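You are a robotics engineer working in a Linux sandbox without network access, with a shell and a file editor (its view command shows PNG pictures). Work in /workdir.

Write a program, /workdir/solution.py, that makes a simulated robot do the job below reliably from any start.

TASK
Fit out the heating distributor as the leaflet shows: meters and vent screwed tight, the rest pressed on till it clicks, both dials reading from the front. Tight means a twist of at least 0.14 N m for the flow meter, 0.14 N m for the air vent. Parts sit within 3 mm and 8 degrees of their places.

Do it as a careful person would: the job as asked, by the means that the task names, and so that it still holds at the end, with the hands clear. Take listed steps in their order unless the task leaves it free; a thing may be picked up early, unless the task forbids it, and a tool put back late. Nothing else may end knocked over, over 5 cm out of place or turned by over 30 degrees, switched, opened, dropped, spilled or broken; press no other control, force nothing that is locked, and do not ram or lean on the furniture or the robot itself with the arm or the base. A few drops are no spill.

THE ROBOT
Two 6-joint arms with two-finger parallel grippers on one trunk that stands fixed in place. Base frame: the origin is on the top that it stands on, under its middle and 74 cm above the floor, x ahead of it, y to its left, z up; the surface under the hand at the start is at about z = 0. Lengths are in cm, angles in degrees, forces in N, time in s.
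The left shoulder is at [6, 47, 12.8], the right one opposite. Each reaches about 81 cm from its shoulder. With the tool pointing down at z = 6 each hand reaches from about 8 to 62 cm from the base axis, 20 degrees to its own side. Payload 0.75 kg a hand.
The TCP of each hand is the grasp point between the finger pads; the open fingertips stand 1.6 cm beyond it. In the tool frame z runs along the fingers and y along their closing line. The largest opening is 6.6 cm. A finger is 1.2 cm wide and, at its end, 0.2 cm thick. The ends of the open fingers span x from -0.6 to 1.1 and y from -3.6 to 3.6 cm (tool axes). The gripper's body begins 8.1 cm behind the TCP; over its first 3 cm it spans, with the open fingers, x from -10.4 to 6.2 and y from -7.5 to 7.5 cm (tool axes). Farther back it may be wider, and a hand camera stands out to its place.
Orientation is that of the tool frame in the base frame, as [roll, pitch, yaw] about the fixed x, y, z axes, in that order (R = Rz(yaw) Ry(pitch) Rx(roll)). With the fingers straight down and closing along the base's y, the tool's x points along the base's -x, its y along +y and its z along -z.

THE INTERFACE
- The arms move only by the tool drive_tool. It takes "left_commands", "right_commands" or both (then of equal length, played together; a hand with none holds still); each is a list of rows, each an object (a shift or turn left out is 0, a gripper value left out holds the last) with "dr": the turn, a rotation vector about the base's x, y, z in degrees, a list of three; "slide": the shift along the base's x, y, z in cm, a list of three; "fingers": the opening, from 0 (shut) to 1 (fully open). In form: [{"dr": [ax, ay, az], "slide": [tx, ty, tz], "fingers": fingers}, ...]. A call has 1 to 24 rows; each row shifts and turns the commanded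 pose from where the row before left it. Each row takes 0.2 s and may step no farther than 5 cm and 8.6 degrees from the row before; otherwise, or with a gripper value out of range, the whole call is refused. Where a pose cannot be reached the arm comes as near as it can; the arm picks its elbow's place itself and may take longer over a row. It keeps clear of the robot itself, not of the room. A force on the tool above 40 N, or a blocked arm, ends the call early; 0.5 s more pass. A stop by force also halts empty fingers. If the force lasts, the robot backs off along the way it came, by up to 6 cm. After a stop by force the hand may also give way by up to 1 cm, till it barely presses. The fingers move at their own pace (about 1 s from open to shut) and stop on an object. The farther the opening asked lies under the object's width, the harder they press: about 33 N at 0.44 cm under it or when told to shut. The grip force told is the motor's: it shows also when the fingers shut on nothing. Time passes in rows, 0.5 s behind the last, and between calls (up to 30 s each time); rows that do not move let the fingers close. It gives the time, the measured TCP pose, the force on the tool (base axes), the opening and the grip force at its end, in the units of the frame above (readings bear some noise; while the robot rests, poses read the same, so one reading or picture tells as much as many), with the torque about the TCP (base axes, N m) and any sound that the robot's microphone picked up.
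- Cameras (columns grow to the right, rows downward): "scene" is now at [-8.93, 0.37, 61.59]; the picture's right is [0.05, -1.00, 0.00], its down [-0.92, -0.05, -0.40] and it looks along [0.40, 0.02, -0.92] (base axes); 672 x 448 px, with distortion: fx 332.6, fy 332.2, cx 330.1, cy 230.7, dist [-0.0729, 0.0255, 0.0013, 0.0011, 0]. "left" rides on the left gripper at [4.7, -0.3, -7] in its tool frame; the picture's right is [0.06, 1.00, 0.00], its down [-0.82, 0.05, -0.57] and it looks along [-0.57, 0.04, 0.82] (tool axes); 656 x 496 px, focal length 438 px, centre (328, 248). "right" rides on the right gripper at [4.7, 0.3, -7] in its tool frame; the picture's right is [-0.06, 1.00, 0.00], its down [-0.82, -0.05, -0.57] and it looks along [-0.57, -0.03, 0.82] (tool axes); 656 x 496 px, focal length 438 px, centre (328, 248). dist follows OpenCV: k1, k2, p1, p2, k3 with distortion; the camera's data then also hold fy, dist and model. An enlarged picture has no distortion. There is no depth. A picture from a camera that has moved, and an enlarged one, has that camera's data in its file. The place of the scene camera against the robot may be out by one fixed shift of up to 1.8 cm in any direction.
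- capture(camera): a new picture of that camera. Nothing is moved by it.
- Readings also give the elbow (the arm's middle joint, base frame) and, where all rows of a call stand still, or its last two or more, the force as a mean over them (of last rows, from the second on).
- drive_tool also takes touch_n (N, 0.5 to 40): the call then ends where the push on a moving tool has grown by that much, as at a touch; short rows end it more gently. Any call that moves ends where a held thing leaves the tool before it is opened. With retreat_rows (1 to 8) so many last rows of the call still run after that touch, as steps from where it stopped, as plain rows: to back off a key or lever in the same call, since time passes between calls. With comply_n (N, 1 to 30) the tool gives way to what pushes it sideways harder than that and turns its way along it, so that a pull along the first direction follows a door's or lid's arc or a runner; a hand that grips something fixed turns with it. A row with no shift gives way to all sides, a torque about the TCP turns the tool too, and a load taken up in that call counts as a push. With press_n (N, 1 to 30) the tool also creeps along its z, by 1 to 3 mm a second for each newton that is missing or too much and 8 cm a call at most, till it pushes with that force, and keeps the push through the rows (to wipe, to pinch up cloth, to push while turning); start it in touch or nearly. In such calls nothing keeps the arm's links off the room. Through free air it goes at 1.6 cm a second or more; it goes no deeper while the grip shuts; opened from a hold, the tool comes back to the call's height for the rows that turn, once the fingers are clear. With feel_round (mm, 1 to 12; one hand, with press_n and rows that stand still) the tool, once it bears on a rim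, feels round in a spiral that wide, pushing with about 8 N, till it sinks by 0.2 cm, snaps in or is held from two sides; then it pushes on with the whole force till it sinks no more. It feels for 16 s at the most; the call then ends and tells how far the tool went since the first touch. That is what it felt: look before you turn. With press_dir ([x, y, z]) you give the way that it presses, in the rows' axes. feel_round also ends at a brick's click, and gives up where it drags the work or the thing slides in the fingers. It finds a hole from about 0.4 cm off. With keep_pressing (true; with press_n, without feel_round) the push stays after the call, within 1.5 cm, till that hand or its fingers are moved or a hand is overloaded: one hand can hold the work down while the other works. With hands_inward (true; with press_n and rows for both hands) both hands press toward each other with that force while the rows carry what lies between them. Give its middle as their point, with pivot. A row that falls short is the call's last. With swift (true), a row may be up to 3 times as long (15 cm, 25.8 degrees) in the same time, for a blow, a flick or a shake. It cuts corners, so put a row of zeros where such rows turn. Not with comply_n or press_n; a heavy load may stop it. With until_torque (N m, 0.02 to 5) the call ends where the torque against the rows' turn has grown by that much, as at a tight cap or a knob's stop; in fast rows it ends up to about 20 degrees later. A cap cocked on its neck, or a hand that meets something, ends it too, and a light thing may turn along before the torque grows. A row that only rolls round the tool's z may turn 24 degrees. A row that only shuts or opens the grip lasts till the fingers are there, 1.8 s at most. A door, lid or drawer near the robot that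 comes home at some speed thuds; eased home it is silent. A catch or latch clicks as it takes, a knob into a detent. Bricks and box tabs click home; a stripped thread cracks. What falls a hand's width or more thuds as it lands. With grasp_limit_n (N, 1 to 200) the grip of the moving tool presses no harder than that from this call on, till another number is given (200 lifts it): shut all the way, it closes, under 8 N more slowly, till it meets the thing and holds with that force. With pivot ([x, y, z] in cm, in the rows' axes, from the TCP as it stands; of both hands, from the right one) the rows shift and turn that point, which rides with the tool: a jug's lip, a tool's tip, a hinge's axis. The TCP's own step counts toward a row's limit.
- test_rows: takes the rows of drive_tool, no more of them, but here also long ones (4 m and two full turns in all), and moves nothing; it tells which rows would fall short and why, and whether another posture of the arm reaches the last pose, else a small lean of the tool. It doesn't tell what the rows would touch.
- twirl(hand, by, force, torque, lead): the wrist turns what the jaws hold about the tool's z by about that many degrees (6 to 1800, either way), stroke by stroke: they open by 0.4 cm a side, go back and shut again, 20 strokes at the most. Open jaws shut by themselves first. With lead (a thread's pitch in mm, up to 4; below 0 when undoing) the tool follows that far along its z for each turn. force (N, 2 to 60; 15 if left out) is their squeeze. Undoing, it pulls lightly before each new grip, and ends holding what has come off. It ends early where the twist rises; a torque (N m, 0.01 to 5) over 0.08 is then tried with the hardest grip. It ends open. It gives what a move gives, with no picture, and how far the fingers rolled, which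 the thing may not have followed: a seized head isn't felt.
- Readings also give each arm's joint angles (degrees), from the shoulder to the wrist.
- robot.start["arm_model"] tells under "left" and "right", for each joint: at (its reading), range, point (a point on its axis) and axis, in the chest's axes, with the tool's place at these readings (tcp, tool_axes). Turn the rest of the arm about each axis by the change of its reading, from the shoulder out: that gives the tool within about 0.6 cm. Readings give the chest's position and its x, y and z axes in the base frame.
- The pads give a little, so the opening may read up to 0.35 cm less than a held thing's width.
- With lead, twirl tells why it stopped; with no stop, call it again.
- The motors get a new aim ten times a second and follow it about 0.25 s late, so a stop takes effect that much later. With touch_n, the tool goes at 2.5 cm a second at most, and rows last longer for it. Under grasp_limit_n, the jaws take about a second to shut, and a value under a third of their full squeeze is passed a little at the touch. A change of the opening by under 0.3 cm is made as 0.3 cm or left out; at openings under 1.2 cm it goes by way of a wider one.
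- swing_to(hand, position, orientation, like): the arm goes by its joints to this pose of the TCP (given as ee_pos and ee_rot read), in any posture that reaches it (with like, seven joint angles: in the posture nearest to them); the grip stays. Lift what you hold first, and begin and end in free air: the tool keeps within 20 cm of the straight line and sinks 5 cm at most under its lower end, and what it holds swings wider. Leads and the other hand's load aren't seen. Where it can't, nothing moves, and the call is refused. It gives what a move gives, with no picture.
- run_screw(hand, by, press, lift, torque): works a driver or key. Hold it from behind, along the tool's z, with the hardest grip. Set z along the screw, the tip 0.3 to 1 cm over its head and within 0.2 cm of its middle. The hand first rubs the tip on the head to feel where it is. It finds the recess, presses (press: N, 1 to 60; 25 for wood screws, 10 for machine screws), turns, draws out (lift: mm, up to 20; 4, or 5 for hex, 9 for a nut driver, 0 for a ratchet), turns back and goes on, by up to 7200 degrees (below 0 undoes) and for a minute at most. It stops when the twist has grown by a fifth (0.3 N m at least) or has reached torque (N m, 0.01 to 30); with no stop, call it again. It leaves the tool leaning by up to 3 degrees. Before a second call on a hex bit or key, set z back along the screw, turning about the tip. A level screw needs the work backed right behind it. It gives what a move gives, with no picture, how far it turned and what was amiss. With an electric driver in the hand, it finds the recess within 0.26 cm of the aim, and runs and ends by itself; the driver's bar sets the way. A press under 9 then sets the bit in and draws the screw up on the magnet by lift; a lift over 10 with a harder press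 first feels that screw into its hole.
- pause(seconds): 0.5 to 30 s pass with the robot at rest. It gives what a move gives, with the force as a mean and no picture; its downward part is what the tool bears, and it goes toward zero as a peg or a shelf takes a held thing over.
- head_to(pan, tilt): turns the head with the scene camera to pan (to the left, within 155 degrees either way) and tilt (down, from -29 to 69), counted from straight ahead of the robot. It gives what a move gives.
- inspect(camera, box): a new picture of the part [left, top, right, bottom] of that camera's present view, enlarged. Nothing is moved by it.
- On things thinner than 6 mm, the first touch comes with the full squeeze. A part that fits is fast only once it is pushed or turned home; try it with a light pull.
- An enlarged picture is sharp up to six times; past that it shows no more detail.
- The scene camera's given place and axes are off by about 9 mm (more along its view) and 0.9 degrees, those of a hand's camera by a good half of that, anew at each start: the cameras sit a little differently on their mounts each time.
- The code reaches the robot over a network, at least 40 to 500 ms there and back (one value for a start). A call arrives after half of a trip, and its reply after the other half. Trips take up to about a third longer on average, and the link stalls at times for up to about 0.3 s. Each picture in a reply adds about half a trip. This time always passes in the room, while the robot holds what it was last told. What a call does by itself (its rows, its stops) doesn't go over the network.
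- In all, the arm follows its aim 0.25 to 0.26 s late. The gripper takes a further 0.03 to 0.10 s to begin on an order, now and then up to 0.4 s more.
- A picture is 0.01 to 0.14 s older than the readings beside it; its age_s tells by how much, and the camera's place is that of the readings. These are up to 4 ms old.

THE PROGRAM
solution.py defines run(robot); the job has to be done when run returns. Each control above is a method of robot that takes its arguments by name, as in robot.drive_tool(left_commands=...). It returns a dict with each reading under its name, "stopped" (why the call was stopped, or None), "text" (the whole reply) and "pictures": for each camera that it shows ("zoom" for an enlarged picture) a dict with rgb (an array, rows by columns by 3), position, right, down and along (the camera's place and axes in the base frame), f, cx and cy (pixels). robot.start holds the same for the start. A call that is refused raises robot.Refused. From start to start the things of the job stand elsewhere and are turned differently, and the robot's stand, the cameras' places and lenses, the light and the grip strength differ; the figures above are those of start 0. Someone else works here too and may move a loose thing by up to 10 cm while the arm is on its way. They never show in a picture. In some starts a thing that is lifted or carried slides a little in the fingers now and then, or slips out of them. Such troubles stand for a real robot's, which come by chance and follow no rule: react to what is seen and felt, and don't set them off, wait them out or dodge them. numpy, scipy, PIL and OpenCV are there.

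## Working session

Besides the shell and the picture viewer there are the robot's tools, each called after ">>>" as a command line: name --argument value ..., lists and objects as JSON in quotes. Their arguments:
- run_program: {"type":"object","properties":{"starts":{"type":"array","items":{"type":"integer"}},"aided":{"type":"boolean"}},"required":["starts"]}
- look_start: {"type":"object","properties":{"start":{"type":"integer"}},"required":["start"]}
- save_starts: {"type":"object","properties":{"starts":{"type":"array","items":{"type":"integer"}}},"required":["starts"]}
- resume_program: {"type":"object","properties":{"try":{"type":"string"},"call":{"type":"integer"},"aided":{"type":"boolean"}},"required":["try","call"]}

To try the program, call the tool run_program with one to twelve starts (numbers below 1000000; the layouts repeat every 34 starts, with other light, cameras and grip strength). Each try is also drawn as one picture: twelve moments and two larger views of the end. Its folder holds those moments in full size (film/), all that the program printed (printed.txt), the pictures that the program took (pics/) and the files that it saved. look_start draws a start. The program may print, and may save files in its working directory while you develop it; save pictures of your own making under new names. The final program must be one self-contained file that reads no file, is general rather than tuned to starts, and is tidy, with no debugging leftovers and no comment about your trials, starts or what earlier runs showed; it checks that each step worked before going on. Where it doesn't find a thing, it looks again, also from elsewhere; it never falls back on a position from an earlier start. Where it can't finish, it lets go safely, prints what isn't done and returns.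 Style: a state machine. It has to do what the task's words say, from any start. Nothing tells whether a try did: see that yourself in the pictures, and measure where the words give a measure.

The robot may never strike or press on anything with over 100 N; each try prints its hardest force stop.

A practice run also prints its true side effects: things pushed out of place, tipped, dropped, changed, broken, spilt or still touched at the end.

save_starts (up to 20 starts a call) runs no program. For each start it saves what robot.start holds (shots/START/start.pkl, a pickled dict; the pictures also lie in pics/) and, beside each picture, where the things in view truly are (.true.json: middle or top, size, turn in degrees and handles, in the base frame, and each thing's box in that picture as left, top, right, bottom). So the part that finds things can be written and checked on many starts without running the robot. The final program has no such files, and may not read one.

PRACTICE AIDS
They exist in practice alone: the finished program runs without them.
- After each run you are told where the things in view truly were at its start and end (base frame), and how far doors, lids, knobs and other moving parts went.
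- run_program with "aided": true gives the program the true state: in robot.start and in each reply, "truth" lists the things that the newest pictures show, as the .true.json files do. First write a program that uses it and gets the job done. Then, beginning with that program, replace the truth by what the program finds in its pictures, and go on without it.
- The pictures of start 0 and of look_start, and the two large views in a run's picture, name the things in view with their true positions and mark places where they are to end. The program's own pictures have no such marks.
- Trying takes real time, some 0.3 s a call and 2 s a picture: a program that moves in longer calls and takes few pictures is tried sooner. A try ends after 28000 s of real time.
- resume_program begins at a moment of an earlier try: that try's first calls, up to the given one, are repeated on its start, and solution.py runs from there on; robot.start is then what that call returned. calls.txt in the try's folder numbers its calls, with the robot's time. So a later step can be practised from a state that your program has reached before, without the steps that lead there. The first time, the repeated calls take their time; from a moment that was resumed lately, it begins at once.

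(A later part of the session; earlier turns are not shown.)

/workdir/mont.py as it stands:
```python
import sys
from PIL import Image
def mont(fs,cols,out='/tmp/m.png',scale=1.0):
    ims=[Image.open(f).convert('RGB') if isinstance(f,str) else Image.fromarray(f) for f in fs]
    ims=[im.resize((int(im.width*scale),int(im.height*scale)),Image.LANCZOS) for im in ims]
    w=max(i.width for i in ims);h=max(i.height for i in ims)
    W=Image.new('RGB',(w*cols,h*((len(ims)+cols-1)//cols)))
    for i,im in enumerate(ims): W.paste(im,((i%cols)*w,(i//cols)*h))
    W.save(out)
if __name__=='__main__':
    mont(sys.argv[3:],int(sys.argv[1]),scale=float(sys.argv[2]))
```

>>> run_program --starts '[1,49,39,43,69,70,72,76,78,80,81,84]' --aided true

```text
start 1: the program ran to its end; ended at 1959 s after 1088 calls; force stops 2, the hardest at 40 N; side effects: none; picture: runs/026_start1/film.png
truly, at the start (base frame, cm): heating distributor middle [31.5, 5.6, 5.5], turned -90.0 degrees; flow meter middle [42.0, 43.5, 4.8], turned -90.0 degrees; flow meter middle [42.0, 37.9, 4.8], turned -90.0 degrees; flow meter middle [42.0, 32.3, 4.8], turned -90.0 degrees; flow meter middle [42.0, 26.7, 4.8], turned -90.0 degrees; air vent middle [42.0, -32.2, 5.2], turned -90.0 degrees; lock collar middle [34.3, 28.6, 1.9], turned -94.0 degrees; lock collar middle [48.8, 42.9, 1.2], turned -47.0 degrees; lock collar middle [48.8, 30.4, 1.2], turned -18.0 degrees; lock collar middle [35.9, 44.9, 1.9], turned 69.0 degrees; adaptor ring middle [32.4, 34.1, 1.8], turned 13.0 degrees; adaptor ring middle [28.9, 27.3, 1.8], turned 3.0 degrees; adaptor ring middle [12.7, 35.2, 0.6], turned 75.0 degrees; adaptor ring middle [19.7, 43.1, 1.8], turned -130.0 degrees; actuator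 head middle [50.3, -10.4, 2.6], turned 30.0 degrees; actuator head middle [53.1, -35.4, 2.0], turned 4.0 degrees
truly, at the end (base frame, cm): heating distributor middle [31.2, 5.8, 5.5], turned -89.0 degrees; flow meter middle [34.9, 2.1, 11.2], turned -167.0 degrees; flow meter middle [35.0, -3.4, 11.2], turned 177.0 degrees; flow meter middle [34.6, 13.1, 11.2], turned -117.0 degrees; flow meter middle [34.8, 7.6, 11.2], turned -106.0 degrees; air vent middle [35.2, -8.8, 10.8], turned -63.0 degrees; lock collar middle [34.6, 13.1, 9.7], turned -6.0 degrees; lock collar middle [34.9, 2.1, 9.7], turned -159.0 degrees; lock collar middle [34.8, 7.6, 9.7], turned 13.0 degrees; lock collar middle [35.0, -3.4, 9.7], turned 10.0 degrees; actuator head middle [27.4, 12.9, 10.8], turned -59.0 degrees; actuator head middle [27.6, 7.4, 10.8], turned -32.0 degrees; actuator head middle [27.7, 1.9, 10.8], turned -79.0 degrees; actuator head middle [27.8, -3.6, 10.8], turned -27.0 degrees; red thermometer middle [34.5, 18.8, 9.6], turned -87.0 degrees; blue thermometer middle [27.3, 18.6, 9.6], turned -87.0 degrees
pick: the lock collar isn't where it was
set_down: stopped in row 3 (right hand): the force on the tool passed its limit at 40 N (the readings are from after the stop); the commanded pose is now the measured one
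The distributor is fitted out.

start 49: the program ran to its end; ended at 1528 s after 1008 calls; force stops 0; side effects: none; picture: runs/026_start49/film.png
truly, at the start (base frame, cm): heating distributor middle [31.5, -4.4, 5.5], turned -90.0 degrees; flow meter middle [42.0, 33.5, 4.8], turned -90.0 degrees; flow meter middle [42.0, 27.9, 4.8], turned -90.0 degrees; flow meter middle [42.0, 22.3, 4.8], turned -90.0 degrees; flow meter middle [43.4, 12.3, 2.4], turned -33.0 degrees; air vent middle [42.0, -42.2, 5.2], turned -90.0 degrees; lock collar middle [34.7, 21.1, 1.9], turned 119.0 degrees; lock collar middle [48.0, 31.4, 1.5], turned 21.0 degrees; lock collar middle [29.9, 31.0, 1.9], turned -64.0 degrees; lock collar middle [28.7, 20.3, 1.9], turned -120.0 degrees; adaptor ring middle [28.7, 25.3, 1.8], turned -90.0 degrees; adaptor ring middle [47.9, 23.5, 1.4], turned 44.0 degrees; adaptor ring middle [18.2, 31.6, 1.8], turned 6.0 degrees; adaptor ring middle [2.7, 21.8, 0.6], turned -113.0 degrees; actuator head middle [43.1, -12.4, 3.2], turned 143.0 degrees; actuator head middle [36.5, -43.7, 3.2], turned 136.0 degrees
truly, at the end (base frame, cm): heating distributor middle [31.5, -4.4, 5.5], turned -90.0 degrees; flow meter middle [35.1, -2.7, 11.2], turned -137.0 degrees; flow meter middle [35.1, -13.7, 11.2], turned 6.0 degrees; flow meter middle [35.1, -8.2, 11.2], turned -108.0 degrees; flow meter middle [35.1, 2.8, 11.2], turned 16.0 degrees; air vent middle [35.1, -19.1, 10.8], turned -59.0 degrees; lock collar middle [35.1, -8.2, 9.7], turned 32.0 degrees; lock collar middle [35.1, -2.7, 9.7], turned 6.0 degrees; lock collar middle [35.1, -13.7, 9.7], turned -163.0 degrees; lock collar middle [35.1, 2.8, 9.7], turned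 -128.0 degrees; actuator head middle [27.9, 2.8, 10.8], turned -162.0 degrees; actuator head middle [27.9, -2.7, 10.8], turned -142.0 degrees; actuator head middle [27.9, -8.2, 10.8], turned -57.0 degrees; actuator head middle [27.9, -13.7, 10.8], turned -166.0 degrees; red thermometer middle [35.1, 8.5, 9.5], turned -92.0 degrees; blue thermometer middle [27.9, 8.5, 9.5], turned -89.0 degrees
screw: something is in the fingers' way
The distributor is fitted out.

start 39: the program ran to its end; ended at 1463 s after 1014 calls; force stops 0; side effects: none; picture: runs/026_start39/film.png
truly, at the start (base frame, cm): heating distributor middle [30.9, 5.9, 5.5], turned -91.0 degrees; flow meter middle [42.1, 43.6, 4.8], turned -91.0 degrees; flow meter middle [42.0, 38.0, 4.8], turned -91.0 degrees; flow meter middle [41.9, 32.4, 4.8], turned -91.0 degrees; flow meter middle [42.7, 15.7, 2.4], turned -76.0 degrees; air vent middle [40.7, -32.1, 5.2], turned -91.0 degrees; lock collar middle [35.2, 28.7, 1.9], turned -91.0 degrees; lock collar middle [48.8, 37.4, 1.2], turned -76.0 degrees; lock collar middle [35.4, 42.3, 1.9], turned -91.0 degrees; lock collar middle [28.6, 28.8, 1.9], turned -91.0 degrees; adaptor ring middle [37.7, 37.5, 1.8], turned 98.0 degrees; adaptor ring middle [29.9, 45.2, 1.8], turned 179.0 degrees; adaptor ring middle [19.5, 42.2, 1.8], turned -175.0 degrees; adaptor ring middle [16.2, 34.5, 1.1], turned 23.0 degrees; actuator head middle [44.5, -12.5, 3.2], turned 68.0 degrees; actuator head middle [35.5, -34.6, 3.2], turned -98.0 degrees
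truly, at the end (base frame, cm): heating distributor middle [30.9, 5.8, 5.5], turned -91.0 degrees; flow meter middle [34.7, 13.0, 11.2], turned -141.0 degrees; flow meter middle [34.6, 7.5, 11.2], turned -135.0 degrees; flow meter middle [34.4, 2.0, 11.2], turned -177.0 degrees; flow meter middle [34.3, -3.5, 11.2], turned -167.0 degrees; air vent middle [34.2, -8.9, 10.8], turned -71.0 degrees; lock collar middle [34.4, 2.0, 9.7], turned -56.0 degrees; lock collar middle [34.7, 13.0, 9.7], turned -123.0 degrees; lock collar middle [34.3, -3.5, 9.7], turned 151.0 degrees; lock collar middle [34.6, 7.5, 9.7], turned 1.0 degrees; actuator head middle [27.5, 13.1, 10.8], turned -120.0 degrees; actuator head middle [27.4, 7.6, 10.8], turned -136.0 degrees; actuator head middle [27.2, 2.1, 10.8], turned -160.0 degrees; actuator head middle [27.1, -3.4, 10.8], turned -140.0 degrees; red thermometer middle [34.8, 18.7, 9.5], turned -94.0 degrees; blue thermometer middle [27.6, 18.8, 9.5], turned -91.0 degrees
pick: something is in the fingers' way
pick: something is in the fingers' way
The distributor is fitted out.

start 43: the program ran to its end; ended at 1362 s after 916 calls; force stops 0; side effects: none; picture: runs/026_start43/film.png
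truly, at the start (base frame, cm): heating distributor middle [31.5, -4.4, 5.5], turned -90.0 degrees; flow meter middle [42.0, 33.5, 4.8], turned -90.0 degrees; flow meter middle [42.0, 27.9, 4.8], turned -90.0 degrees; flow meter middle [42.0, 22.3, 4.8], turned -90.0 degrees; flow meter middle [42.0, 16.7, 4.8], turned -90.0 degrees; air vent middle [42.0, -42.2, 5.2], turned -90.0 degrees; lock collar middle [36.2, 20.0, 1.9], turned 20.0 degrees; lock collar middle [48.1, 19.1, 1.4], turned 62.0 degrees; lock collar middle [32.0, 26.9, 1.9], turned 59.0 degrees; lock collar middle [28.7, 18.5, 1.9], turned -90.0 degrees; adaptor ring middle [34.0, 40.0, 0.6], turned -160.0 degrees; adaptor ring middle [28.7, 32.1, 1.8], turned -90.0 degrees; adaptor ring middle [15.7, 24.3, 0.6], turned 100.0 degrees; adaptor ring middle [22.9, 29.5, 1.8], turned 165.0 degrees; actuator head middle [43.8, -4.4, 3.2], turned -33.0 degrees; actuator head middle [35.1, -36.6, 3.2], turned -139.0 degrees
truly, at the end (base frame, cm): heating distributor middle [31.5, -4.4, 5.5], turned -90.0 degrees; flow meter middle [35.1, 2.8, 11.2], turned -120.0 degrees; flow meter middle [35.1, -13.7, 11.2], turned 9.0 degrees; flow meter middle [35.1, -2.7, 11.2], turned -116.0 degrees; flow meter middle [35.1, -8.2, 11.2], turned -127.0 degrees; air vent middle [35.1, -19.1, 10.8], turned -60.0 degrees; lock collar middle [35.1, -2.7, 9.7], turned 150.0 degrees; lock collar middle [35.1, 2.8, 9.7], turned 17.0 degrees; lock collar middle [35.1, -13.7, 9.7], turned -38.0 degrees; lock collar middle [35.1, -8.2, 9.7], turned -171.0 degrees; actuator head middle [27.9, 2.8, 10.8], turned -135.0 degrees; actuator head middle [27.9, -2.7, 10.8], turned -151.0 degrees; actuator head middle [27.9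, -8.2, 10.8], turned -150.0 degrees; actuator head middle [27.9, -13.7, 10.8], turned 144.0 degrees; red thermometer middle [35.1, 8.5, 9.5], turned -90.0 degrees; blue thermometer middle [27.9, 8.5, 9.5], turned -90.0 degrees
The distributor is fitted out.

start 69: the program ran to its end; ended at 1758 s after 1204 calls; force stops 4, the hardest at 40 N; side effects: none; picture: runs/026_start69/film.png
truly, at the start (base frame, cm): heating distributor middle [31.5, 5.6, 5.5], turned -90.0 degrees; flow meter middle [42.0, 43.5, 4.8], turned -90.0 degrees; flow meter middle [42.0, 37.9, 4.8], turned -90.0 degrees; flow meter middle [42.0, 32.3, 4.8], turned -90.0 degrees; flow meter middle [42.0, 26.7, 4.8], turned -90.0 degrees; air vent middle [42.0, -32.2, 5.2], turned -90.0 degrees; lock collar middle [34.3, 28.6, 1.9], turned -94.0 degrees; lock collar middle [48.8, 42.9, 1.2], turned -47.0 degrees; lock collar middle [48.8, 30.4, 1.2], turned -18.0 degrees; lock collar middle [35.9, 44.9, 1.9], turned 69.0 degrees; adaptor ring middle [32.4, 34.1, 1.8], turned 13.0 degrees; adaptor ring middle [28.9, 27.3, 1.8], turned 3.0 degrees; adaptor ring middle [12.7, 35.2, 0.6], turned 75.0 degrees; adaptor ring middle [19.7, 43.1, 1.8], turned -130.0 degrees; actuator head middle [50.3, -10.4, 2.6], turned 30.0 degrees; actuator head middle [53.1, -35.4, 2.0], turned 4.0 degrees
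truly, at the end (base frame, cm): heating distributor middle [31.5, 5.6, 5.5], turned -90.0 degrees; flow meter middle [35.1, 7.3, 11.2], turned -153.0 degrees; flow meter middle [35.1, 1.8, 11.2], turned -175.0 degrees; flow meter middle [35.1, -3.7, 11.2], turned -160.0 degrees; flow meter middle [35.1, 12.8, 11.2], turned 80.0 degrees; air vent middle [35.1, -9.1, 10.8], turned -121.0 degrees; lock collar middle [35.1, 1.8, 9.7], turned -169.0 degrees; lock collar middle [35.1, -3.7, 9.7], turned -156.0 degrees; lock collar middle [35.1, 12.8, 9.7], turned 111.0 degrees; lock collar middle [35.1, 7.3, 9.7], turned -43.0 degrees; adaptor ring middle [27.9, 12.8, 8.6], turned 8.0 degrees; actuator head middle [10.3, 9.9, 2.0], turned -151.0 degrees; actuator head middle [27.9, 7.3, 10.8], turned -23.0 degrees; actuator head middle [27.9, 1.8, 10.8], turned 11.0 degrees; actuator head middle [27.9, -3.7, 10.8], turned 55.0 degrees; red thermometer middle [35.1, 18.5, 9.5], turned -88.0 degrees
carry: stopped in row 17 (left hand): the held thing left the tool; the commanded pose is now the measured one
pick: the actuator head isn't where it was
pick: the actuator head isn't where it was
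pick: the red dial isn't where it was
Not done: actuator head 1

start 70: the program ran to its end; ended at 1704 s after 986 calls; force stops 1, the hardest at 40 N; side effects: none; picture: runs/026_start70/film.png
truly, at the start (base frame, cm): heating distributor middle [31.5, -4.4, 5.5], turned -90.0 degrees; flow meter middle [42.2, 40.0, 1.2], turned 115.0 degrees; flow meter middle [42.0, 27.9, 4.8], turned -90.0 degrees; flow meter middle [42.0, 22.3, 4.8], turned -90.0 degrees; flow meter middle [42.1, 12.1, 2.4], turned -74.0 degrees; air vent middle [42.0, -42.2, 5.2], turned -90.0 degrees; lock collar middle [35.3, 18.5, 1.9], turned -90.0 degrees; lock collar middle [47.9, 30.7, 1.6], turned -119.0 degrees; lock collar middle [35.3, 34.6, 1.9], turned 57.0 degrees; lock collar middle [28.7, 18.5, 1.9], turned -90.0 degrees; adaptor ring middle [49.3, 21.4, 0.6], turned -162.0 degrees; adaptor ring middle [34.1, 28.0, 1.8], turned 167.0 degrees; adaptor ring middle [16.7, 24.4, 1.3], turned -88.0 degrees; adaptor ring middle [21.6, 34.8, 1.8], turned -13.0 degrees; actuator head middle [43.0, -8.0, 3.2], turned 27.0 degrees; actuator head middle [33.7, -42.0, 3.2], turned 21.0 degrees
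truly, at the end (base frame, cm): heating distributor middle [31.5, -4.4, 5.5], turned -90.0 degrees; flow meter middle [35.1, 2.8, 11.2], turned 68.0 degrees; flow meter middle [35.1, -13.7, 11.2], turned 4.0 degrees; flow meter middle [35.1, -8.2, 11.2], turned -114.0 degrees; flow meter middle [35.1, -2.7, 11.2], turned 83.0 degrees; air vent middle [35.1, -19.1, 10.8], turned -53.0 degrees; lock collar middle [35.1, 2.8, 9.7], turned -104.0 degrees; lock collar middle [35.1, -2.7, 9.7], turned -136.0 degrees; lock collar middle [35.1, -13.7, 9.7], turned -25.0 degrees; lock collar middle [35.1, -8.2, 9.7], turned -167.0 degrees; actuator head middle [27.9, 2.8, 10.8], turned -162.0 degrees; actuator head middle [27.9, -2.7, 10.8], turned -136.0 degrees; actuator head middle [27.9, -8.2, 10.8], turned -19.0 degrees; actuator head middle [27.9, -13.7, 10.8], turned -168.0 degrees; red thermometer middle [35.1, 8.5, 9.5], turned -91.0 degrees; blue thermometer middle [27.9, 8.5, 9.5], turned -91.0 degrees
pick: the red dial isn't where it was
The distributor is fitted out.

start 72: the program ran to its end; ended at 1566 s after 885 calls; force stops 0; side effects: none; picture: runs/026_start72/film.png
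truly, at the start (base frame, cm): heating distributor middle [32.3, 5.9, 5.5], turned 139.0 degrees; flow meter middle [42.0, 43.5, 4.8], turned -90.0 degrees; flow meter middle [42.0, 37.9, 4.8], turned -90.0 degrees; flow meter middle [42.0, 32.3, 4.8], turned -90.0 degrees; flow meter middle [42.0, 26.7, 4.8], turned -90.0 degrees; air vent middle [42.0, -32.2, 5.2], turned -90.0 degrees; lock collar middle [48.0, 45.7, 1.5], turned -178.0 degrees; lock collar middle [35.3, 35.3, 1.9], turned -90.0 degrees; lock collar middle [29.6, 42.2, 1.9], turned 69.0 degrees; lock collar middle [48.1, 35.6, 1.4], turned 41.0 degrees; adaptor ring middle [28.7, 35.3, 1.8], turned -90.0 degrees; adaptor ring middle [33.5, 27.9, 1.8], turned 83.0 degrees; adaptor ring middle [23.0, 36.2, 1.8], turned -121.0 degrees; adaptor ring middle [3.9, 28.9, 0.6], turned -14.0 degrees; actuator head middle [51.6, -17.5, 2.0], turned 25.0 degrees; actuator head middle [51.1, -23.0, 2.0], turned 59.0 degrees
truly, at the end (base frame, cm): heating distributor middle [32.2, 6.0, 5.5], turned 139.0 degrees; flow meter middle [35.2, -1.5, 11.2], turned 177.0 degrees; flow meter middle [31.1, 2.1, 11.2], turned -132.0 degrees; flow meter middle [27.0, 5.8, 11.2], turned -137.0 degrees; flow meter middle [22.9, 9.4, 11.2], turned -115.0 degrees; air vent middle [18.8, 13.0, 10.8], turned -52.0 degrees; lock collar middle [27.0, 5.8, 9.7], turned 138.0 degrees; lock collar middle [35.2, -1.5, 9.7], turned 85.0 degrees; lock collar middle [31.1, 2.1, 9.7], turned 20.0 degrees; lock collar middle [22.9, 9.4, 9.7], turned -35.0 degrees; actuator head middle [40.0, 3.9, 10.8], turned 20.0 degrees; actuator head middle [35.9, 7.5, 10.8], turned -107.0 degrees; actuator head middle [31.8, 11.2, 10.8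], turned -46.0 degrees; actuator head middle [27.6, 14.8, 10.8], turned -1.0 degrees; red thermometer middle [39.5, -5.3, 9.5], turned 136.0 degrees; blue thermometer middle [44.3, 0.1, 9.5], turned 138.0 degrees
The distributor is fitted out.

start 76: the program ran to its end; ended at 1712 s after 1029 calls; force stops 0; side effects: none; picture: runs/026_start76/film.png
truly, at the start (base frame, cm): heating distributor middle [31.5, -4.4, 5.5], turned -90.0 degrees; flow meter middle [42.0, 33.5, 4.8], turned -90.0 degrees; flow meter middle [42.0, 27.9, 4.8], turned -90.0 degrees; flow meter middle [42.0, 22.3, 4.8], turned -90.0 degrees; flow meter middle [42.0, 9.5, 2.4], turned -130.0 degrees; air vent middle [42.0, -42.2, 5.2], turned -90.0 degrees; lock collar middle [48.3, 32.6, 1.4], turned 68.0 degrees; lock collar middle [34.3, 18.5, 1.9], turned 157.0 degrees; lock collar middle [34.2, 29.0, 1.9], turned 5.0 degrees; lock collar middle [28.7, 18.5, 1.9], turned -90.0 degrees; adaptor ring middle [28.7, 25.3, 1.8], turned -90.0 degrees; adaptor ring middle [46.8, 25.7, 1.8], turned -117.0 degrees; adaptor ring middle [23.8, 25.6, 1.8], turned -81.0 degrees; adaptor ring middle [6.5, 21.6, 0.6], turned 127.0 degrees; actuator head middle [50.8, -17.4, 2.0], turned 1.0 degrees; actuator head middle [49.8, -29.1, 2.0], turned 79.0 degrees
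truly, at the end (base frame, cm): heating distributor middle [31.5, -4.4, 5.5], turned -90.0 degrees; flow meter middle [35.1, -2.7, 11.2], turned -122.0 degrees; flow meter middle [35.1, -13.7, 11.2], turned 24.0 degrees; flow meter middle [35.1, -8.2, 11.2], turned -109.0 degrees; flow meter middle [35.1, 2.8, 11.2], turned 94.0 degrees; air vent middle [35.1, -19.1, 10.8], turned -53.0 degrees; lock collar middle [35.1, -2.7, 9.7], turned 54.0 degrees; lock collar middle [35.1, -13.7, 9.7], turned 74.0 degrees; lock collar middle [35.1, -8.2, 9.7], turned -75.0 degrees; lock collar middle [35.1, 2.8, 9.7], turned -107.0 degrees; actuator head middle [27.9, 2.8, 10.8], turned 127.0 degrees; actuator head middle [27.9, -2.7, 10.8], turned -86.0 degrees; actuator head middle [27.9, -8.2, 10.8], turned -169.0 degrees; actuator head middle [27.9, -13.7, 10.8], turned -161.0 degrees; red thermometer middle [35.1, 8.5, 9.5], turned -89.0 degrees; blue thermometer middle [27.9, 8.5, 9.5], turned -90.0 degrees
pick: the lock collar isn't where it was
approach: no way to take hold of this actuator head
The distributor is fitted out.

start 78: the program ran to its end; ended at 1806 s after 1051 calls; force stops 1, the hardest at 40 N; side effects: none; picture: runs/026_start78/film.png
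truly, at the start (base frame, cm): heating distributor middle [31.5, -4.4, 5.5], turned -90.0 degrees; flow meter middle [42.0, 33.5, 4.8], turned -90.0 degrees; flow meter middle [42.0, 27.9, 4.8], turned -90.0 degrees; flow meter middle [42.0, 22.3, 4.8], turned -90.0 degrees; flow meter middle [42.9, 10.3, 2.4], turned -170.0 degrees; air vent middle [42.0, -42.2, 5.2], turned -90.0 degrees; lock collar middle [28.9, 29.3, 1.9], turned -177.0 degrees; lock collar middle [35.3, 25.3, 1.9], turned -90.0 degrees; lock collar middle [35.3, 32.1, 1.9], turned -90.0 degrees; lock collar middle [29.9, 17.6, 1.9], turned 110.0 degrees; adaptor ring middle [26.5, 34.6, 1.8], turned -131.0 degrees; adaptor ring middle [47.8, 29.7, 1.5], turned 78.0 degrees; adaptor ring middle [17.9, 27.5, 1.8], turned 9.0 degrees; adaptor ring middle [5.1, 20.0, 0.6], turned 15.0 degrees; actuator head middle [45.6, -13.2, 3.2], turned 75.0 degrees; actuator head middle [34.2, -31.1, 3.2], turned -135.0 degrees
truly, at the end (base frame, cm): heating distributor middle [31.3, -4.3, 5.5], turned -90.0 degrees; flow meter middle [35.0, -13.6, 11.2], turned 2.0 degrees; flow meter middle [34.9, -8.1, 11.2], turned -134.0 degrees; flow meter middle [34.9, -2.6, 11.2], turned -116.0 degrees; flow meter middle [34.9, 2.9, 11.2], turned 51.0 degrees; air vent middle [35.0, -19.0, 10.8], turned -52.0 degrees; lock collar middle [34.9, 2.9, 9.7], turned 166.0 degrees; lock collar middle [34.9, -8.1, 9.7], turned 137.0 degrees; lock collar middle [35.0, -13.6, 9.7], turned 158.0 degrees; lock collar middle [34.9, -2.6, 9.7], turned -170.0 degrees; actuator head middle [27.7, 2.9, 10.8], turned -118.0 degrees; actuator head middle [27.7, -2.6, 10.8], turned -143.0 degrees; actuator head middle [27.7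, -8.1, 10.8], turned -87.0 degrees; actuator head middle [27.8, -13.6, 10.8], turned -137.0 degrees; red thermometer middle [34.9, 8.6, 9.5], turned -92.0 degrees; blue thermometer middle [27.7, 8.6, 9.5], turned -90.0 degrees
perch: the lock collar doesn't go into its seat
The distributor is fitted out.

start 80: the program ran to its end; ended at 1649 s after 1025 calls; force stops 2, the hardest at 40 N; side effects: none; picture: runs/026_start80/film.png
truly, at the start (base frame, cm): heating distributor middle [36.1, -3.5, 5.5], turned -91.0 degrees; flow meter middle [42.0, 33.5, 4.8], turned -90.0 degrees; flow meter middle [42.0, 27.9, 4.8], turned -90.0 degrees; flow meter middle [42.0, 22.3, 4.8], turned -90.0 degrees; flow meter middle [42.0, 16.7, 4.8], turned -90.0 degrees; air vent middle [42.0, -42.2, 5.2], turned -90.0 degrees; lock collar middle [35.8, 21.9, 1.9], turned 145.0 degrees; lock collar middle [47.9, 21.3, 1.5], turned -136.0 degrees; lock collar middle [48.2, 27.7, 1.4], turned -92.0 degrees; lock collar middle [28.7, 18.5, 1.9], turned -90.0 degrees; adaptor ring middle [36.7, 35.0, 1.8], turned -89.0 degrees; adaptor ring middle [29.1, 24.0, 1.8], turned 5.0 degrees; adaptor ring middle [21.3, 35.0, 1.8], turned 119.0 degrees; adaptor ring middle [16.3, 21.1, 1.1], turned -157.0 degrees; actuator head middle [50.6, -23.6, 2.0], turned 0.0 degrees; actuator head middle [26.3, -44.4, 3.2], turned 84.0 degrees
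truly, at the end (base frame, cm): heating distributor middle [35.9, -3.3, 5.5], turned -90.0 degrees; flow meter middle [39.5, 3.9, 11.2], turned -119.0 degrees; flow meter middle [39.5, -1.6, 11.2], turned 140.0 degrees; flow meter middle [39.5, -7.1, 11.2], turned 142.0 degrees; flow meter middle [39.5, -12.6, 11.2], turned -164.0 degrees; air vent middle [39.6, -18.0, 10.8], turned -57.0 degrees; lock collar middle [39.5, -12.6, 9.7], turned 101.0 degrees; lock collar middle [39.5, 3.9, 9.7], turned 166.0 degrees; lock collar middle [39.5, -1.6, 9.7], turned -173.0 degrees; lock collar middle [39.5, -7.1, 9.7], turned 164.0 degrees; actuator head middle [32.3, 3.9, 10.8], turned 106.0 degrees; actuator head middle [32.3, -1.6, 10.8], turned -174.0 degrees; actuator head middle [32.3, -7.1, 10.8], turned -135.0 degrees; actuator head middle [32.3, -12.6, 10.8], turned -3.0 degrees; red thermometer middle [39.5, 9.6, 9.5], turned -93.0 degrees; blue thermometer middle [32.3, 9.6, 9.5], turned -94.0 degrees
The distributor is fitted out.

start 81: the program ran to its end; ended at 1498 s after 1001 calls; force stops 1, the hardest at 40 N; side effects: none; picture: runs/026_start81/film.png
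truly, at the start (base frame, cm): heating distributor middle [31.5, -4.4, 5.5], turned -90.0 degrees; flow meter middle [42.0, 33.5, 4.8], turned -90.0 degrees; flow meter middle [42.0, 27.9, 4.8], turned -90.0 degrees; flow meter middle [42.0, 22.3, 4.8], turned -90.0 degrees; flow meter middle [42.0, 16.7, 4.8], turned -90.0 degrees; air vent middle [42.0, -42.2, 5.2], turned -90.0 degrees; lock collar middle [48.1, 21.2, 1.4], turned 123.0 degrees; lock collar middle [48.3, 31.5, 1.4], turned 44.0 degrees; lock collar middle [35.8, 20.8, 1.9], turned 2.0 degrees; lock collar middle [28.2, 24.0, 1.9], turned 43.0 degrees; adaptor ring middle [30.1, 31.8, 1.8], turned -100.0 degrees; adaptor ring middle [35.9, 27.1, 1.8], turned -24.0 degrees; adaptor ring middle [20.1, 19.6, 1.8], turned -15.0 degrees; adaptor ring middle [23.8, 33.5, 1.8], turned -113.0 degrees; actuator head middle [45.2, -19.1, 3.2], turned 44.0 degrees; actuator head middle [35.8, -38.0, 3.2], turned -178.0 degrees
truly, at the end (base frame, cm): heating distributor middle [31.4, -4.4, 5.5], turned -90.0 degrees; flow meter middle [35.1, 2.8, 11.2], turned -127.0 degrees; flow meter middle [34.9, -13.7, 11.2], turned -1.0 degrees; flow meter middle [35.0, -8.2, 11.2], turned -110.0 degrees; flow meter middle [35.0, -2.7, 11.2], turned -131.0 degrees; air vent middle [34.9, -19.1, 10.8], turned -73.0 degrees; lock collar middle [35.0, -2.7, 9.7], turned 111.0 degrees; lock collar middle [35.1, 2.8, 9.7], turned -21.0 degrees; lock collar middle [34.9, -13.7, 9.7], turned -77.0 degrees; lock collar middle [35.0, -8.2, 9.7], turned -41.0 degrees; actuator head middle [27.9, 2.8, 10.8], turned -163.0 degrees; actuator head middle [27.8, -2.7, 10.8], turned -166.0 degrees; actuator head middle [27.8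, -8.2, 10.8], turned -111.0 degrees; actuator head middle [27.7, -13.7, 10.8], turned -160.0 degrees; red thermometer middle [35.1, 8.5, 9.5], turned -91.0 degrees; blue thermometer middle [27.9, 8.5, 9.5], turned -91.0 degrees
The distributor is fitted out.

start 84: the program ran to its end; ended at 1542 s after 956 calls; force stops 1, the hardest at 40 N; side effects: none; picture: runs/026_start84/film.png
truly, at the start (base frame, cm): heating distributor middle [31.5, -4.4, 5.5], turned -90.0 degrees; flow meter middle [42.2, 40.6, 1.7], turned -27.0 degrees; flow meter middle [42.0, 27.9, 4.8], turned -90.0 degrees; flow meter middle [42.0, 22.3, 4.8], turned -90.0 degrees; flow meter middle [42.0, 16.7, 4.8], turned -90.0 degrees; air vent middle [42.0, -42.2, 5.2], turned -90.0 degrees; lock collar middle [36.4, 22.1, 1.9], turned 10.0 degrees; lock collar middle [48.0, 21.3, 1.5], turned 114.0 degrees; lock collar middle [47.8, 31.7, 1.6], turned -27.0 degrees; lock collar middle [33.8, 29.8, 1.9], turned 153.0 degrees; adaptor ring middle [28.7, 25.3, 1.8], turned -90.0 degrees; adaptor ring middle [28.7, 19.7, 1.8], turned -2.0 degrees; adaptor ring middle [11.7, 21.1, 0.6], turned -32.0 degrees; adaptor ring middle [17.8, 33.9, 1.8], turned 9.0 degrees; actuator head middle [45.9, -18.9, 3.2], turned 35.0 degrees; actuator head middle [32.3, -36.7, 3.2], turned -170.0 degrees
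truly, at the end (base frame, cm): heating distributor middle [31.5, -4.4, 5.5], turned -90.0 degrees; flow meter middle [35.1, 2.8, 11.2], turned -153.0 degrees; flow meter middle [35.1, -13.7, 11.2], turned -4.0 degrees; flow meter middle [35.1, -8.2, 11.2], turned -108.0 degrees; flow meter middle [35.1, -2.7, 11.2], turned -117.0 degrees; air vent middle [35.1, -19.1, 10.8], turned -106.0 degrees; lock collar middle [35.1, -8.2, 9.7], turned -47.0 degrees; lock collar middle [35.1, 2.8, 9.7], turned 68.0 degrees; lock collar middle [35.1, -2.7, 9.7], turned -32.0 degrees; lock collar middle [35.1, -13.7, 9.7], turned 56.0 degrees; actuator head middle [27.9, 2.8, 10.8], turned -150.0 degrees; actuator head middle [27.9, -2.7, 10.8], turned -149.0 degrees; actuator head middle [27.9, -8.2, 10.8], turned -70.0 degrees; actuator head middle [27.9, -13.7, 10.8], turned -161.0 degrees; red thermometer middle [35.1, 8.5, 9.5], turned -90.0 degrees; blue thermometer middle [27.9, 8.5, 9.5], turned -93.0 degrees
The distributor is fitted out.
```

```bash
cd /workdir; cat S L; ./S 026 69 | awk '/actuator/{f=1} f' | cut -c1-150 | grep -v CHOOSE | head -150; grep -l PYERR runs/026_*/log.txt
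```

```text
#!/bin/bash
# S run start [from to]: states and events only
W=${W:-130} /workdir/L $@ | grep -E "^[A-Z]|heard|stopped|False|survey" | grep -vE "^(CHOOSE|TURN|PICK)" | sed -E "s/ cpu[0-9]+//; s/ open [0-9.]+//"
#!/bin/bash
# L run start [from_call to_call]
f=/workdir/runs/$(printf %03d $1)_start$2/log.txt
sed -E "s/(left|right) joints allow a turn[^]]*\]\|?//; /drive_tool $/d; s/ +/ /g; s/\[ /[/g; s/ \]/]/g; s/: the force on the tool passed its limit//; s/\(the readings are.*//" $f | awk -v a=${3:-0} -v b=${4:-99999} '{ if (match($0,/#[0-9]+/)) n=substr($0,RSTART+1,RLENGTH-1)+0; if (n>=a && n<=b) print }' | cut -c1-${W:-200}sed: can't read /workdir/runs/022_start69/log.txt: No such file or directory
```

```bash
cd /workdir && ./S 26 69 | awk '/actuator/{f=1} f' | cut -c1-150 | head -130
```

```text
APPROACH #632 t1015 ('actuator head', 0) left sb0.0 at [52.76 -36.73 1.99] tilt 91 cost 4.8 right slant 46 elbow 69
CARRY #642 t1031 ('actuator head', 0) right sb0.0
PERCH #646 t1044 ('actuator head', 0) right sb0.0 at [28.39 13.05 13.45] tilt 2 cost 2.9 right slant 45 elbow 77
PRESS_ON_TOP #657 t1053 ('actuator head', 0) right sb0.0 at [28.32 12.69 10.84] tilt 0 cost 0.3 left slant 0 elbow 
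 #668 drive_tool stopped in row 1 (left hand) at 40 N 
APPROACH #671 t1076 ('actuator head', 1) left sb0.0 at [28.37 12.72 10.88] tilt 0 cost 0.4 left slant 0 elbow 95
DRAW_OFF #675 t1080 ('actuator head', 1) left sb0.0
CARRY #683 t1088 ('actuator head', 1) left sb0.0
PERCH #685 t1090 ('actuator head', 1) left sb0.0 at [28.25 7.25 14.07] tilt 0 cost 0.1 left slant 1 elbow 81
PRESS #693 t1096 ('actuator head', 1) left sb0.0
 #695 drive_tool heard: snap
APPROACH #698 t1101 ('actuator head', 0) left sb1.5 at [50.66 -11.59 2.5] tilt 180 cost 15.1 right slant 45 elbow 8
CARRY #709 t1119 ('actuator head', 0) right sb1.5
PUT_AWAY #712 t1130 ('actuator head', 0) right sb1.5
SET_DOWN #714 t1142 ('actuator head', 0) right sb2.5 at [10.99 -8.96 4.17] tilt 109 cost 5.7 right slant 20 elbow 8
APPROACH #719 t1146 ('actuator head', 0) right sb3.1 at [11.11 -7.49 2.44] tilt 175 cost 11.7 right slant 50 elbow 
 spot #722 False sup 0.66 agr 0.30 shr 1.00 n1 moved [0. 0. 0.] 0 tilt 175 TRUE [0. 0.39 0.16] tilt 180 yaw -153.0 z [0.0, 5.1]
LOST #722 t1156 ('actuator head', 0) right sb3.1
 survey scene [0, 0, 0, 0, 3, 1, 1] missing [0, 0, 0, 0, 0, 0, 0]
APPROACH #733 t1164 ('actuator head', 0) right sb3.8 at [11.01 -7.07 2.59] tilt 180 cost 11.6 left slant 45 elbow 8
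 spot #736 False sup 0.72 agr 0.22 shr 0.99 n1 moved [0. 0. 0.] 0 tilt 180 TRUE [-0.05 0.15 0.01] tilt 180 yaw -153.0 z [0.0, 5.1]
LOST #736 t1176 ('actuator head', 0) left sb3.8
 survey scene [0, 0, 0, 0, 2, 1, 1] missing [0, 0, 0, 0, 1, 0, 0]
SEARCH #747 t1185 ('actuator head', 0) left sb4.5
 survey scene [0, 0, 0, 0, 2, 1, 1] missing [0, 0, 0, 0, 1, 0, 0]
APPROACH #800 t1258 ('actuator head', 0) left sb4.5 at [20. -18.57 3.37] tilt 90 cost 4.7 left slant 45 elbow 68
CARRY #813 t1274 ('actuator head', 0) left sb4.5
 #814 drive_tool heard: thud|stopped in row 17 (left hand): the held thing left the tool; the commanded pose is now the measured o
MISHAP #814 carry stopped in row 17 (left hand): the held thing left the tool; the commanded pose is now the measured one
RECOVER #814 t1279 ('actuator head', 0) left sb5.5
LOST #816 t1282 ('actuator head', 0) left sb5.5
 survey left [0, 0, 0, 0, 2, 1, 1] missing [0, 0, 0, 0, 1, 0, 0]
 survey scene [0, 0, 0, 0, 2, 1, 1] missing [0, 0, 0, 0, 1, 0, 0]
APPROACH #826 t1288 ('actuator head', 0) left sb6.2 at [15.3 14.11 2.07] tilt 91 cost 4.7 left slant 36 elbow 90
CARRY #835 t1303 ('actuator head', 0) left sb6.2
PERCH #838 t1310 ('actuator head', 0) left sb6.2 at [28.5 12.36 14.17] tilt 2 cost 3.7 left slant 56 elbow 124
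PRESS_ON_TOP #850 t1321 ('actuator head', 0) left sb6.2 at [28.2 12.31 10.96] tilt 1 cost 0.4 left slant 0 elbow 9
 #861 drive_tool stopped in row 1 (left hand) at 40 N 
APPROACH #864 t1338 ('actuator head', 2) left sb0.0 at [28.34 12.64 10.87] tilt 0 cost 0.8 left slant 5 elbow 95
DRAW_OFF #868 t1343 ('actuator head', 2) left sb0.0
CARRY #878 t1353 ('actuator head', 2) left sb0.0
PERCH #880 t1357 ('actuator head', 2) left sb0.0 at [28.18 1.58 13.89] tilt 1 cost 0.3 left slant 5 elbow 71
PRESS #887 t1362 ('actuator head', 2) left sb0.0
PRESS_ON_TOP #894 t1369 ('actuator head', 2) left sb1.5 at [28.07 1.68 10.84] tilt 1 cost 0.3 left slant 5 elbow 7
 #902 drive_tool stopped in row 1 (left hand) at 40 N 
APPROACH #906 t1381 ('actuator head', 3) left sb0.0 at [28.06 1.71 10.92] tilt 1 cost 1.0 right slant 5 elbow 60
DRAW_OFF #911 t1393 ('actuator head', 3) right sb0.0
CARRY #919 t1401 ('actuator head', 3) right sb0.0
PERCH #921 t1403 ('actuator head', 3) right sb0.0 at [27.81 -3.7 13.14] tilt 1 cost 0.2 right slant 5 elbow 79
PRESS #928 t1408 ('actuator head', 3) right sb0.0
 #930 drive_tool heard: snap
APPROACH #933 t1412 ('actuator head', 0) right sb7.7 at [19.38 -32.7 3.14] tilt 91 cost 7.0 right slant 42 elbow 1
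CARRY #942 t1424 ('actuator head', 0) right sb7.7
SET_DOWN #945 t1431 ('actuator head', 0) right sb7.7 at [11.97 -0.19 5.] tilt 2 cost 4.6 right slant 50 elbow 126
 spot #952 False sup 0.59 agr 0.44 shr 1.00 n1 moved [0. 0. 0.] 0 tilt 0 TRUE [-0.08 0.16 0.04] tilt 0 yaw -67.0 z [0.0, 5.1]
LOST #952 t1439 ('actuator head', 0) right sb8.3
 survey scene [0, 0, 0, 0, 2, 1, 1] missing [0, 0, 0, 0, 0, 0, 0]
APPROACH #962 t1446 ('actuator head', 0) right sb9.0 at [12.49 0.16 2.98] tilt 16 cost 1.8 left slant 1 elbow 85
CARRY #971 t1462 ('actuator head', 0) left sb9.0
PERCH #973 t1467 ('actuator head', 0) left sb9.0 at [28.37 12.16 13.86] tilt 0 cost 0.3 left slant 1 elbow 94
PRESS #979 t1471 ('actuator head', 0) left sb9.0
PRESS_ON_TOP #986 t1477 ('actuator head', 0) left sb10.5 at [28.34 12.66 10.77] tilt 0 cost 0.2 left slant 0 elbow
 #994 drive_tool stopped in row 1 (left hand) at 40 N 
APPROACH #998 t1489 ('actuator head', 2) left sb3.0 at [28.36 12.7 10.86] tilt 0 cost 0.8 left slant 5 elbow 96
DRAW_OFF #1003 t1498 ('actuator head', 2) left sb3.0
CARRY #1012 t1508 ('actuator head', 2) left sb3.0
PERCH #1014 t1511 ('actuator head', 2) left sb3.0 at [28.04 1.69 13.73] tilt 0 cost 0.7 left slant 5 elbow 70
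PRESS #1020 t1516 ('actuator head', 2) left sb3.0
 #1022 drive_tool heard: snap
APPROACH #1025 t1520 ('actuator head', 0) left sb12.0 at [13.8 -9.49 2.77] tilt 180 cost 11.4 left slant 45 elbow 
 spot #1029 False sup 0.60 agr 0.31 shr 1.00 n1 moved [0. 0. 0.] 0 tilt 180 TRUE [0.21 0.31 -0.27] tilt 180 yaw -151.0 z [0.0, 5.1
MISHAP #1029 pick the actuator head isn't where it was
RECOVER #1029 t1528 ('actuator head', 0) left sb13.0
 survey scene [0, 0, 0, 0, 1, 1, 1] missing [0, 0, 0, 0, 0, 0, 0]
APPROACH #1041 t1538 ('actuator head', 0) left sb13.0 at [13.96 -9.35 2.58] tilt 180 cost 12.3 left slant 40 elbow
 spot #1045 False sup 0.48 agr 0.86 shr 1.00 n1 moved [0. 0. 0.] 0 tilt 180 TRUE [0.23 0.23 -0.07] tilt 180 yaw -151.0 z [0.0, 5.1
MISHAP #1045 pick the actuator head isn't where it was
RECOVER #1045 t1550 ('actuator head', 0) left sb14.0
 survey scene [0, 0, 0, 0, 1, 1, 1] missing [0, 0, 0, 0, 0, 0, 0]
APPROACH #1056 t1559 ('actuator head', 0) left sb14.0 at [13.96 -9.35 2.59] tilt 180 cost 12.5 right slant 50 elbo
CARRY #1066 t1576 ('actuator head', 0) right sb14.0
SET_DOWN #1069 t1587 ('actuator head', 0) right sb14.0 at [10.86 8.78 5.04] tilt 88 cost 11.4 right slant 40 elbow
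APPROACH #1075 t1592 ('red dial', 0) right sb0.0 at [31.91 -25.55 2.89] tilt 0 cost 5.5 right slant 0 elbow 119
 spot #1079 False sup 0.05 agr 0.00 shr 1.00 n1 moved [0. 0. 0.] 0 tilt 0 
MISHAP #1079 pick the red dial isn't where it was
RECOVER #1079 t1600 ('red dial', 0) right sb1.0
APPROACH #1081 t1602 ('red dial', 0) right sb1.0 at [32.29 -25.43 3.13] tilt 0 cost 5.5 right slant 0 elbow 118
 spot #1083 False sup 0.06 agr 0.00 shr 1.00 n1 moved [0. 0. 0.] 0 tilt 0 
LOST #1083 t1605 ('red dial', 0) right sb1.0
 survey right [0, 0, 0, 0, 1, 1, 1] missing [0, 0, 0, 0, 0, 0, 0]
APPROACH #1084 t1605 ('red dial', 0) right sb1.7 at [23.44 -21.99 3.13] tilt 89 cost 9.0 right slant 39 elbow 131
CARRY #1093 t1618 ('red dial', 0) right sb1.7
SET_DOWN #1095 t1622 ('red dial', 0) right sb1.7 at [14.67 -8.04 4.35] tilt 2 cost 7.6 right slant 50 elbow 122
APPROACH #1102 t1629 ('red dial', 0) right sb2.3 at [14.53 -7.86 1.62] tilt 0 cost 3.2 left slant 10 elbow 69
CARRY #1113 t1647 ('red dial', 0) left sb2.3
PERCH #1115 t1652 ('red dial', 0) left sb2.3 at [36.1 17.73 13.] tilt 1 cost 2.7 left slant 10 elbow 103
FACE #1124 t1659 ('red dial', 0) left sb2.3
PRESS #1132 t1672 ('red dial', 0) left sb2.3
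 #1133 drive_tool heard: snap
APPROACH #1136 t1676 ('blue dial', 0) left sb0.0 at [36.93 -18.65 3.1] tilt 0 cost 5.0 right slant 5 elbow 103
CARRY #1148 t1692 ('blue dial', 0) right sb0.0
SET_DOWN #1150 t1695 ('blue dial', 0) right sb0.0 at [14.06 4.52 4.21] tilt 0 cost 4.7 right slant 5 elbow 75
APPROACH #1155 t1700 ('blue dial', 0) right sb0.6 at [13.92 4.57 1.57] tilt 0 cost 2.4 left slant 0 elbow 96
CARRY #1168 t1720 ('blue dial', 0) left sb0.6
PERCH #1170 t1723 ('blue dial', 0) left sb0.6 at [28.2 18.13 12.82] tilt 0 cost 2.1 left slant 0 elbow 106
FACE #1180 t1731 ('blue dial', 0) left sb0.6
PRESS #1199 t1750 ('blue dial', 0) left sb0.6
 #1200 drive_tool heard: snap
FINISH #1203 t1754 ('blue dial', 0) left sb0.6
END #1204 t1758 mem269 [-2.9 0.95 -0.88 5.11 -2.59 1.47 -0.01 -0.02 -0.47 -1.82 1.16 3.95 -0.13 -0.02 -0.72 0.25 0.03 -0.13
```

```bash
cd /workdir/runs/026_start69 && python3 ../../mont.py 3 0.7 v0722.jpg v0736.jpg v0952.jpg v1029.jpg v1045.jpg v0813.jpg; cd /workdir; W=170 ./L 26 69 719 740;  W=170 ./L 26 69 800 816; cat dev/rb.py
```

```text
 spot #719 True sup 0.66 agr 1.00 shr 1.00 n2 moved [0.18 1.47 -0.01] 0 tilt 175 TRUE [-0.14 0.6 0.16] tilt 180 yaw -153.0 z [0.0, 5.1]
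CHOOSE #719 t1146 cpu85 ('actuator head', 0) right sb3.1
APPROACH #719 t1146 cpu87 ('actuator head', 0) right sb3.1 at [11.11 -7.49 2.44] tilt 175 cost 11.7 right slant 50 open 5.1 elbow 141
 D 0.67 290 [0.14 -0.18 0.18 0.27 -0.05 0.07]
 spot #722 False sup 0.66 agr 0.30 shr 1.00 n1 moved [0. 0. 0.] 0 tilt 175 TRUE [0. 0.39 0.16] tilt 180 yaw -153.0 z [0.0, 5.1]
LOST #722 t1156 cpu87 ('actuator head', 0) right sb3.1
 D 0.77 1283 [-0.11 0.2 -0.05 -0.08 0.01 -0.02]
 survey scene [0, 0, 0, 0, 3, 1, 1] missing [0, 0, 0, 0, 0, 0, 0]
CHOOSE #733 t1164 cpu89 ('actuator head', 0) right sb3.8
APPROACH #733 t1164 cpu91 ('actuator head', 0) right sb3.8 at [11.01 -7.07 2.59] tilt 180 cost 11.6 left slant 45 open 5.1 elbow 88
 spot #736 False sup 0.72 agr 0.22 shr 0.99 n1 moved [0. 0. 0.] 0 tilt 180 TRUE [-0.05 0.15 0.01] tilt 180 yaw -153.0 z [0.0, 5.1]
LOST #736 t1176 cpu91 ('actuator head', 0) left sb3.8
 survey scene [0, 0, 0, 0, 2, 1, 1] missing [0, 0, 0, 0, 1, 0, 0]
CHOOSE #800 t1258 cpu100 ('actuator head', 0) left sb4.5
APPROACH #800 t1258 cpu101 ('actuator head', 0) left sb4.5 at [20. -18.57 3.37] tilt 90 cost 4.7 left slant 45 open 5.1 elbow 68
 spot #803 True sup 0.74 agr 0.96 shr 1.00 n2 moved [-0.23 -0.2 0.2] 0 tilt 90 
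PICK #803 t1266 cpu101 ('actuator head', 0) left sb4.5 at [19.77 -18.77 3.57] tilt 90 cost 4.4 left slant 45 open 5.1 elbow 67
 spot #805 True sup 0.78 agr 0.95 shr 1.00 n1 moved [0.09 0.09 -0.03] 0 tilt 90 
 settle 3 [-0.09 0.07 -0.11]
 shut #811 tool moved [-0.02 -0. 0.04] F [-1.4, 7.8, 1.0] T [-0.3, -0.07, -0.18] w 3.92/33
 hold #813 True sup 0.78 agr 0.89 shr 1.00 n1 moved [0.07 -0. 0.02] turn 0.5 grip [0.42 -0. 0.68] w 3.92 
CARRY #813 t1274 cpu101 ('actuator head', 0) left sb4.5
 #814 drive_tool heard: thud|stopped in row 17 (left hand): the held thing left the tool; the commanded pose is now the measured one
MISHAP #814 carry stopped in row 17 (left hand): the held thing left the tool; the commanded pose is now the measured one
RECOVER #814 t1279 cpu101 ('actuator head', 0) left sb5.5
LOST #816 t1282 cpu101 ('actuator head', 0) left sb5.5
 survey left [0, 0, 0, 0, 2, 1, 1] missing [0, 0, 0, 0, 1, 0, 0]
 survey scene [0, 0, 0, 0, 2, 1, 1] missing [0, 0, 0, 0, 1, 0, 0]
from lib import *
import re
from PIL import Image
BYNAME={k.name:k for k in KINDS}
def undump(f):
    d=pickle.load(open(f,'rb')); v=View({'rgb':d['rgb'],'f':d['f'],'cx':d['c'][0]+0.5,'cy':d['c'][1]+0.5},d['camera'],(d['name'],None)); v.gain=d['gain']
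    if d['name']!='scene': v.riders=finger_bodies(inverse(d['mount']),d['opening'])
    W=World(None); W.distributor,W.bench,W.leaflet=d['sites']; W.ground=Terrain([Body(b,W.bench) for b in BENCH.blocks]); part=None
    for n,p,t,seat,home,me in d['parts']:
        W.parts.append(Part(BYNAME[n],p,t,seat,home)); part=W.parts[-1] if me else part
    return W,v,part,d
def rebuild(run,s,n,opening=5.1):
    """view of call n, with the world of the nearest dump"""
    D='/workdir/runs/%03d_start%d/'%(run,s); f=min(glob.glob(D+'d*.pkl'),key=lambda f:abs(int(f.split('/')[-1][1:5])-n)); W=undump(f)[0]
    txt=open(D+'log.txt').read(); state=np.array(txt[txt.rindex('END #'):].split('[')[1].split(']')[0].split(),float)
    cal=Calibration(pickle.load(open('/workdir/shots/%d/start.pkl'%s,'rb'))); cal.state=state
    calls=[int(l.split()[0]) for l in open(D+'calls.txt') if l.split()[-1] in('capture','inspect')]; pics=sorted([p for p in glob.glob(D+'pics/*.png') if '/000_' not in p],key=lambda p:int(p.split('/')[-1].split('_')[0])); assert len(calls)==len(pics),(len(calls),len(pics))
    pf=pics[calls.index(n)]; hand=pf.split('_')[-1][:-4]; j=json.load(open(pf[:-3]+'json')); j['rgb']=np.array(Image.open(pf).convert('RGB'))
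    v=cal.view(j,hand,joints_for(hand,camera_pose(j)@inverse(cal.nominal[hand])),opening); balance(v,W.bench,W.bodies()); return W,v
```

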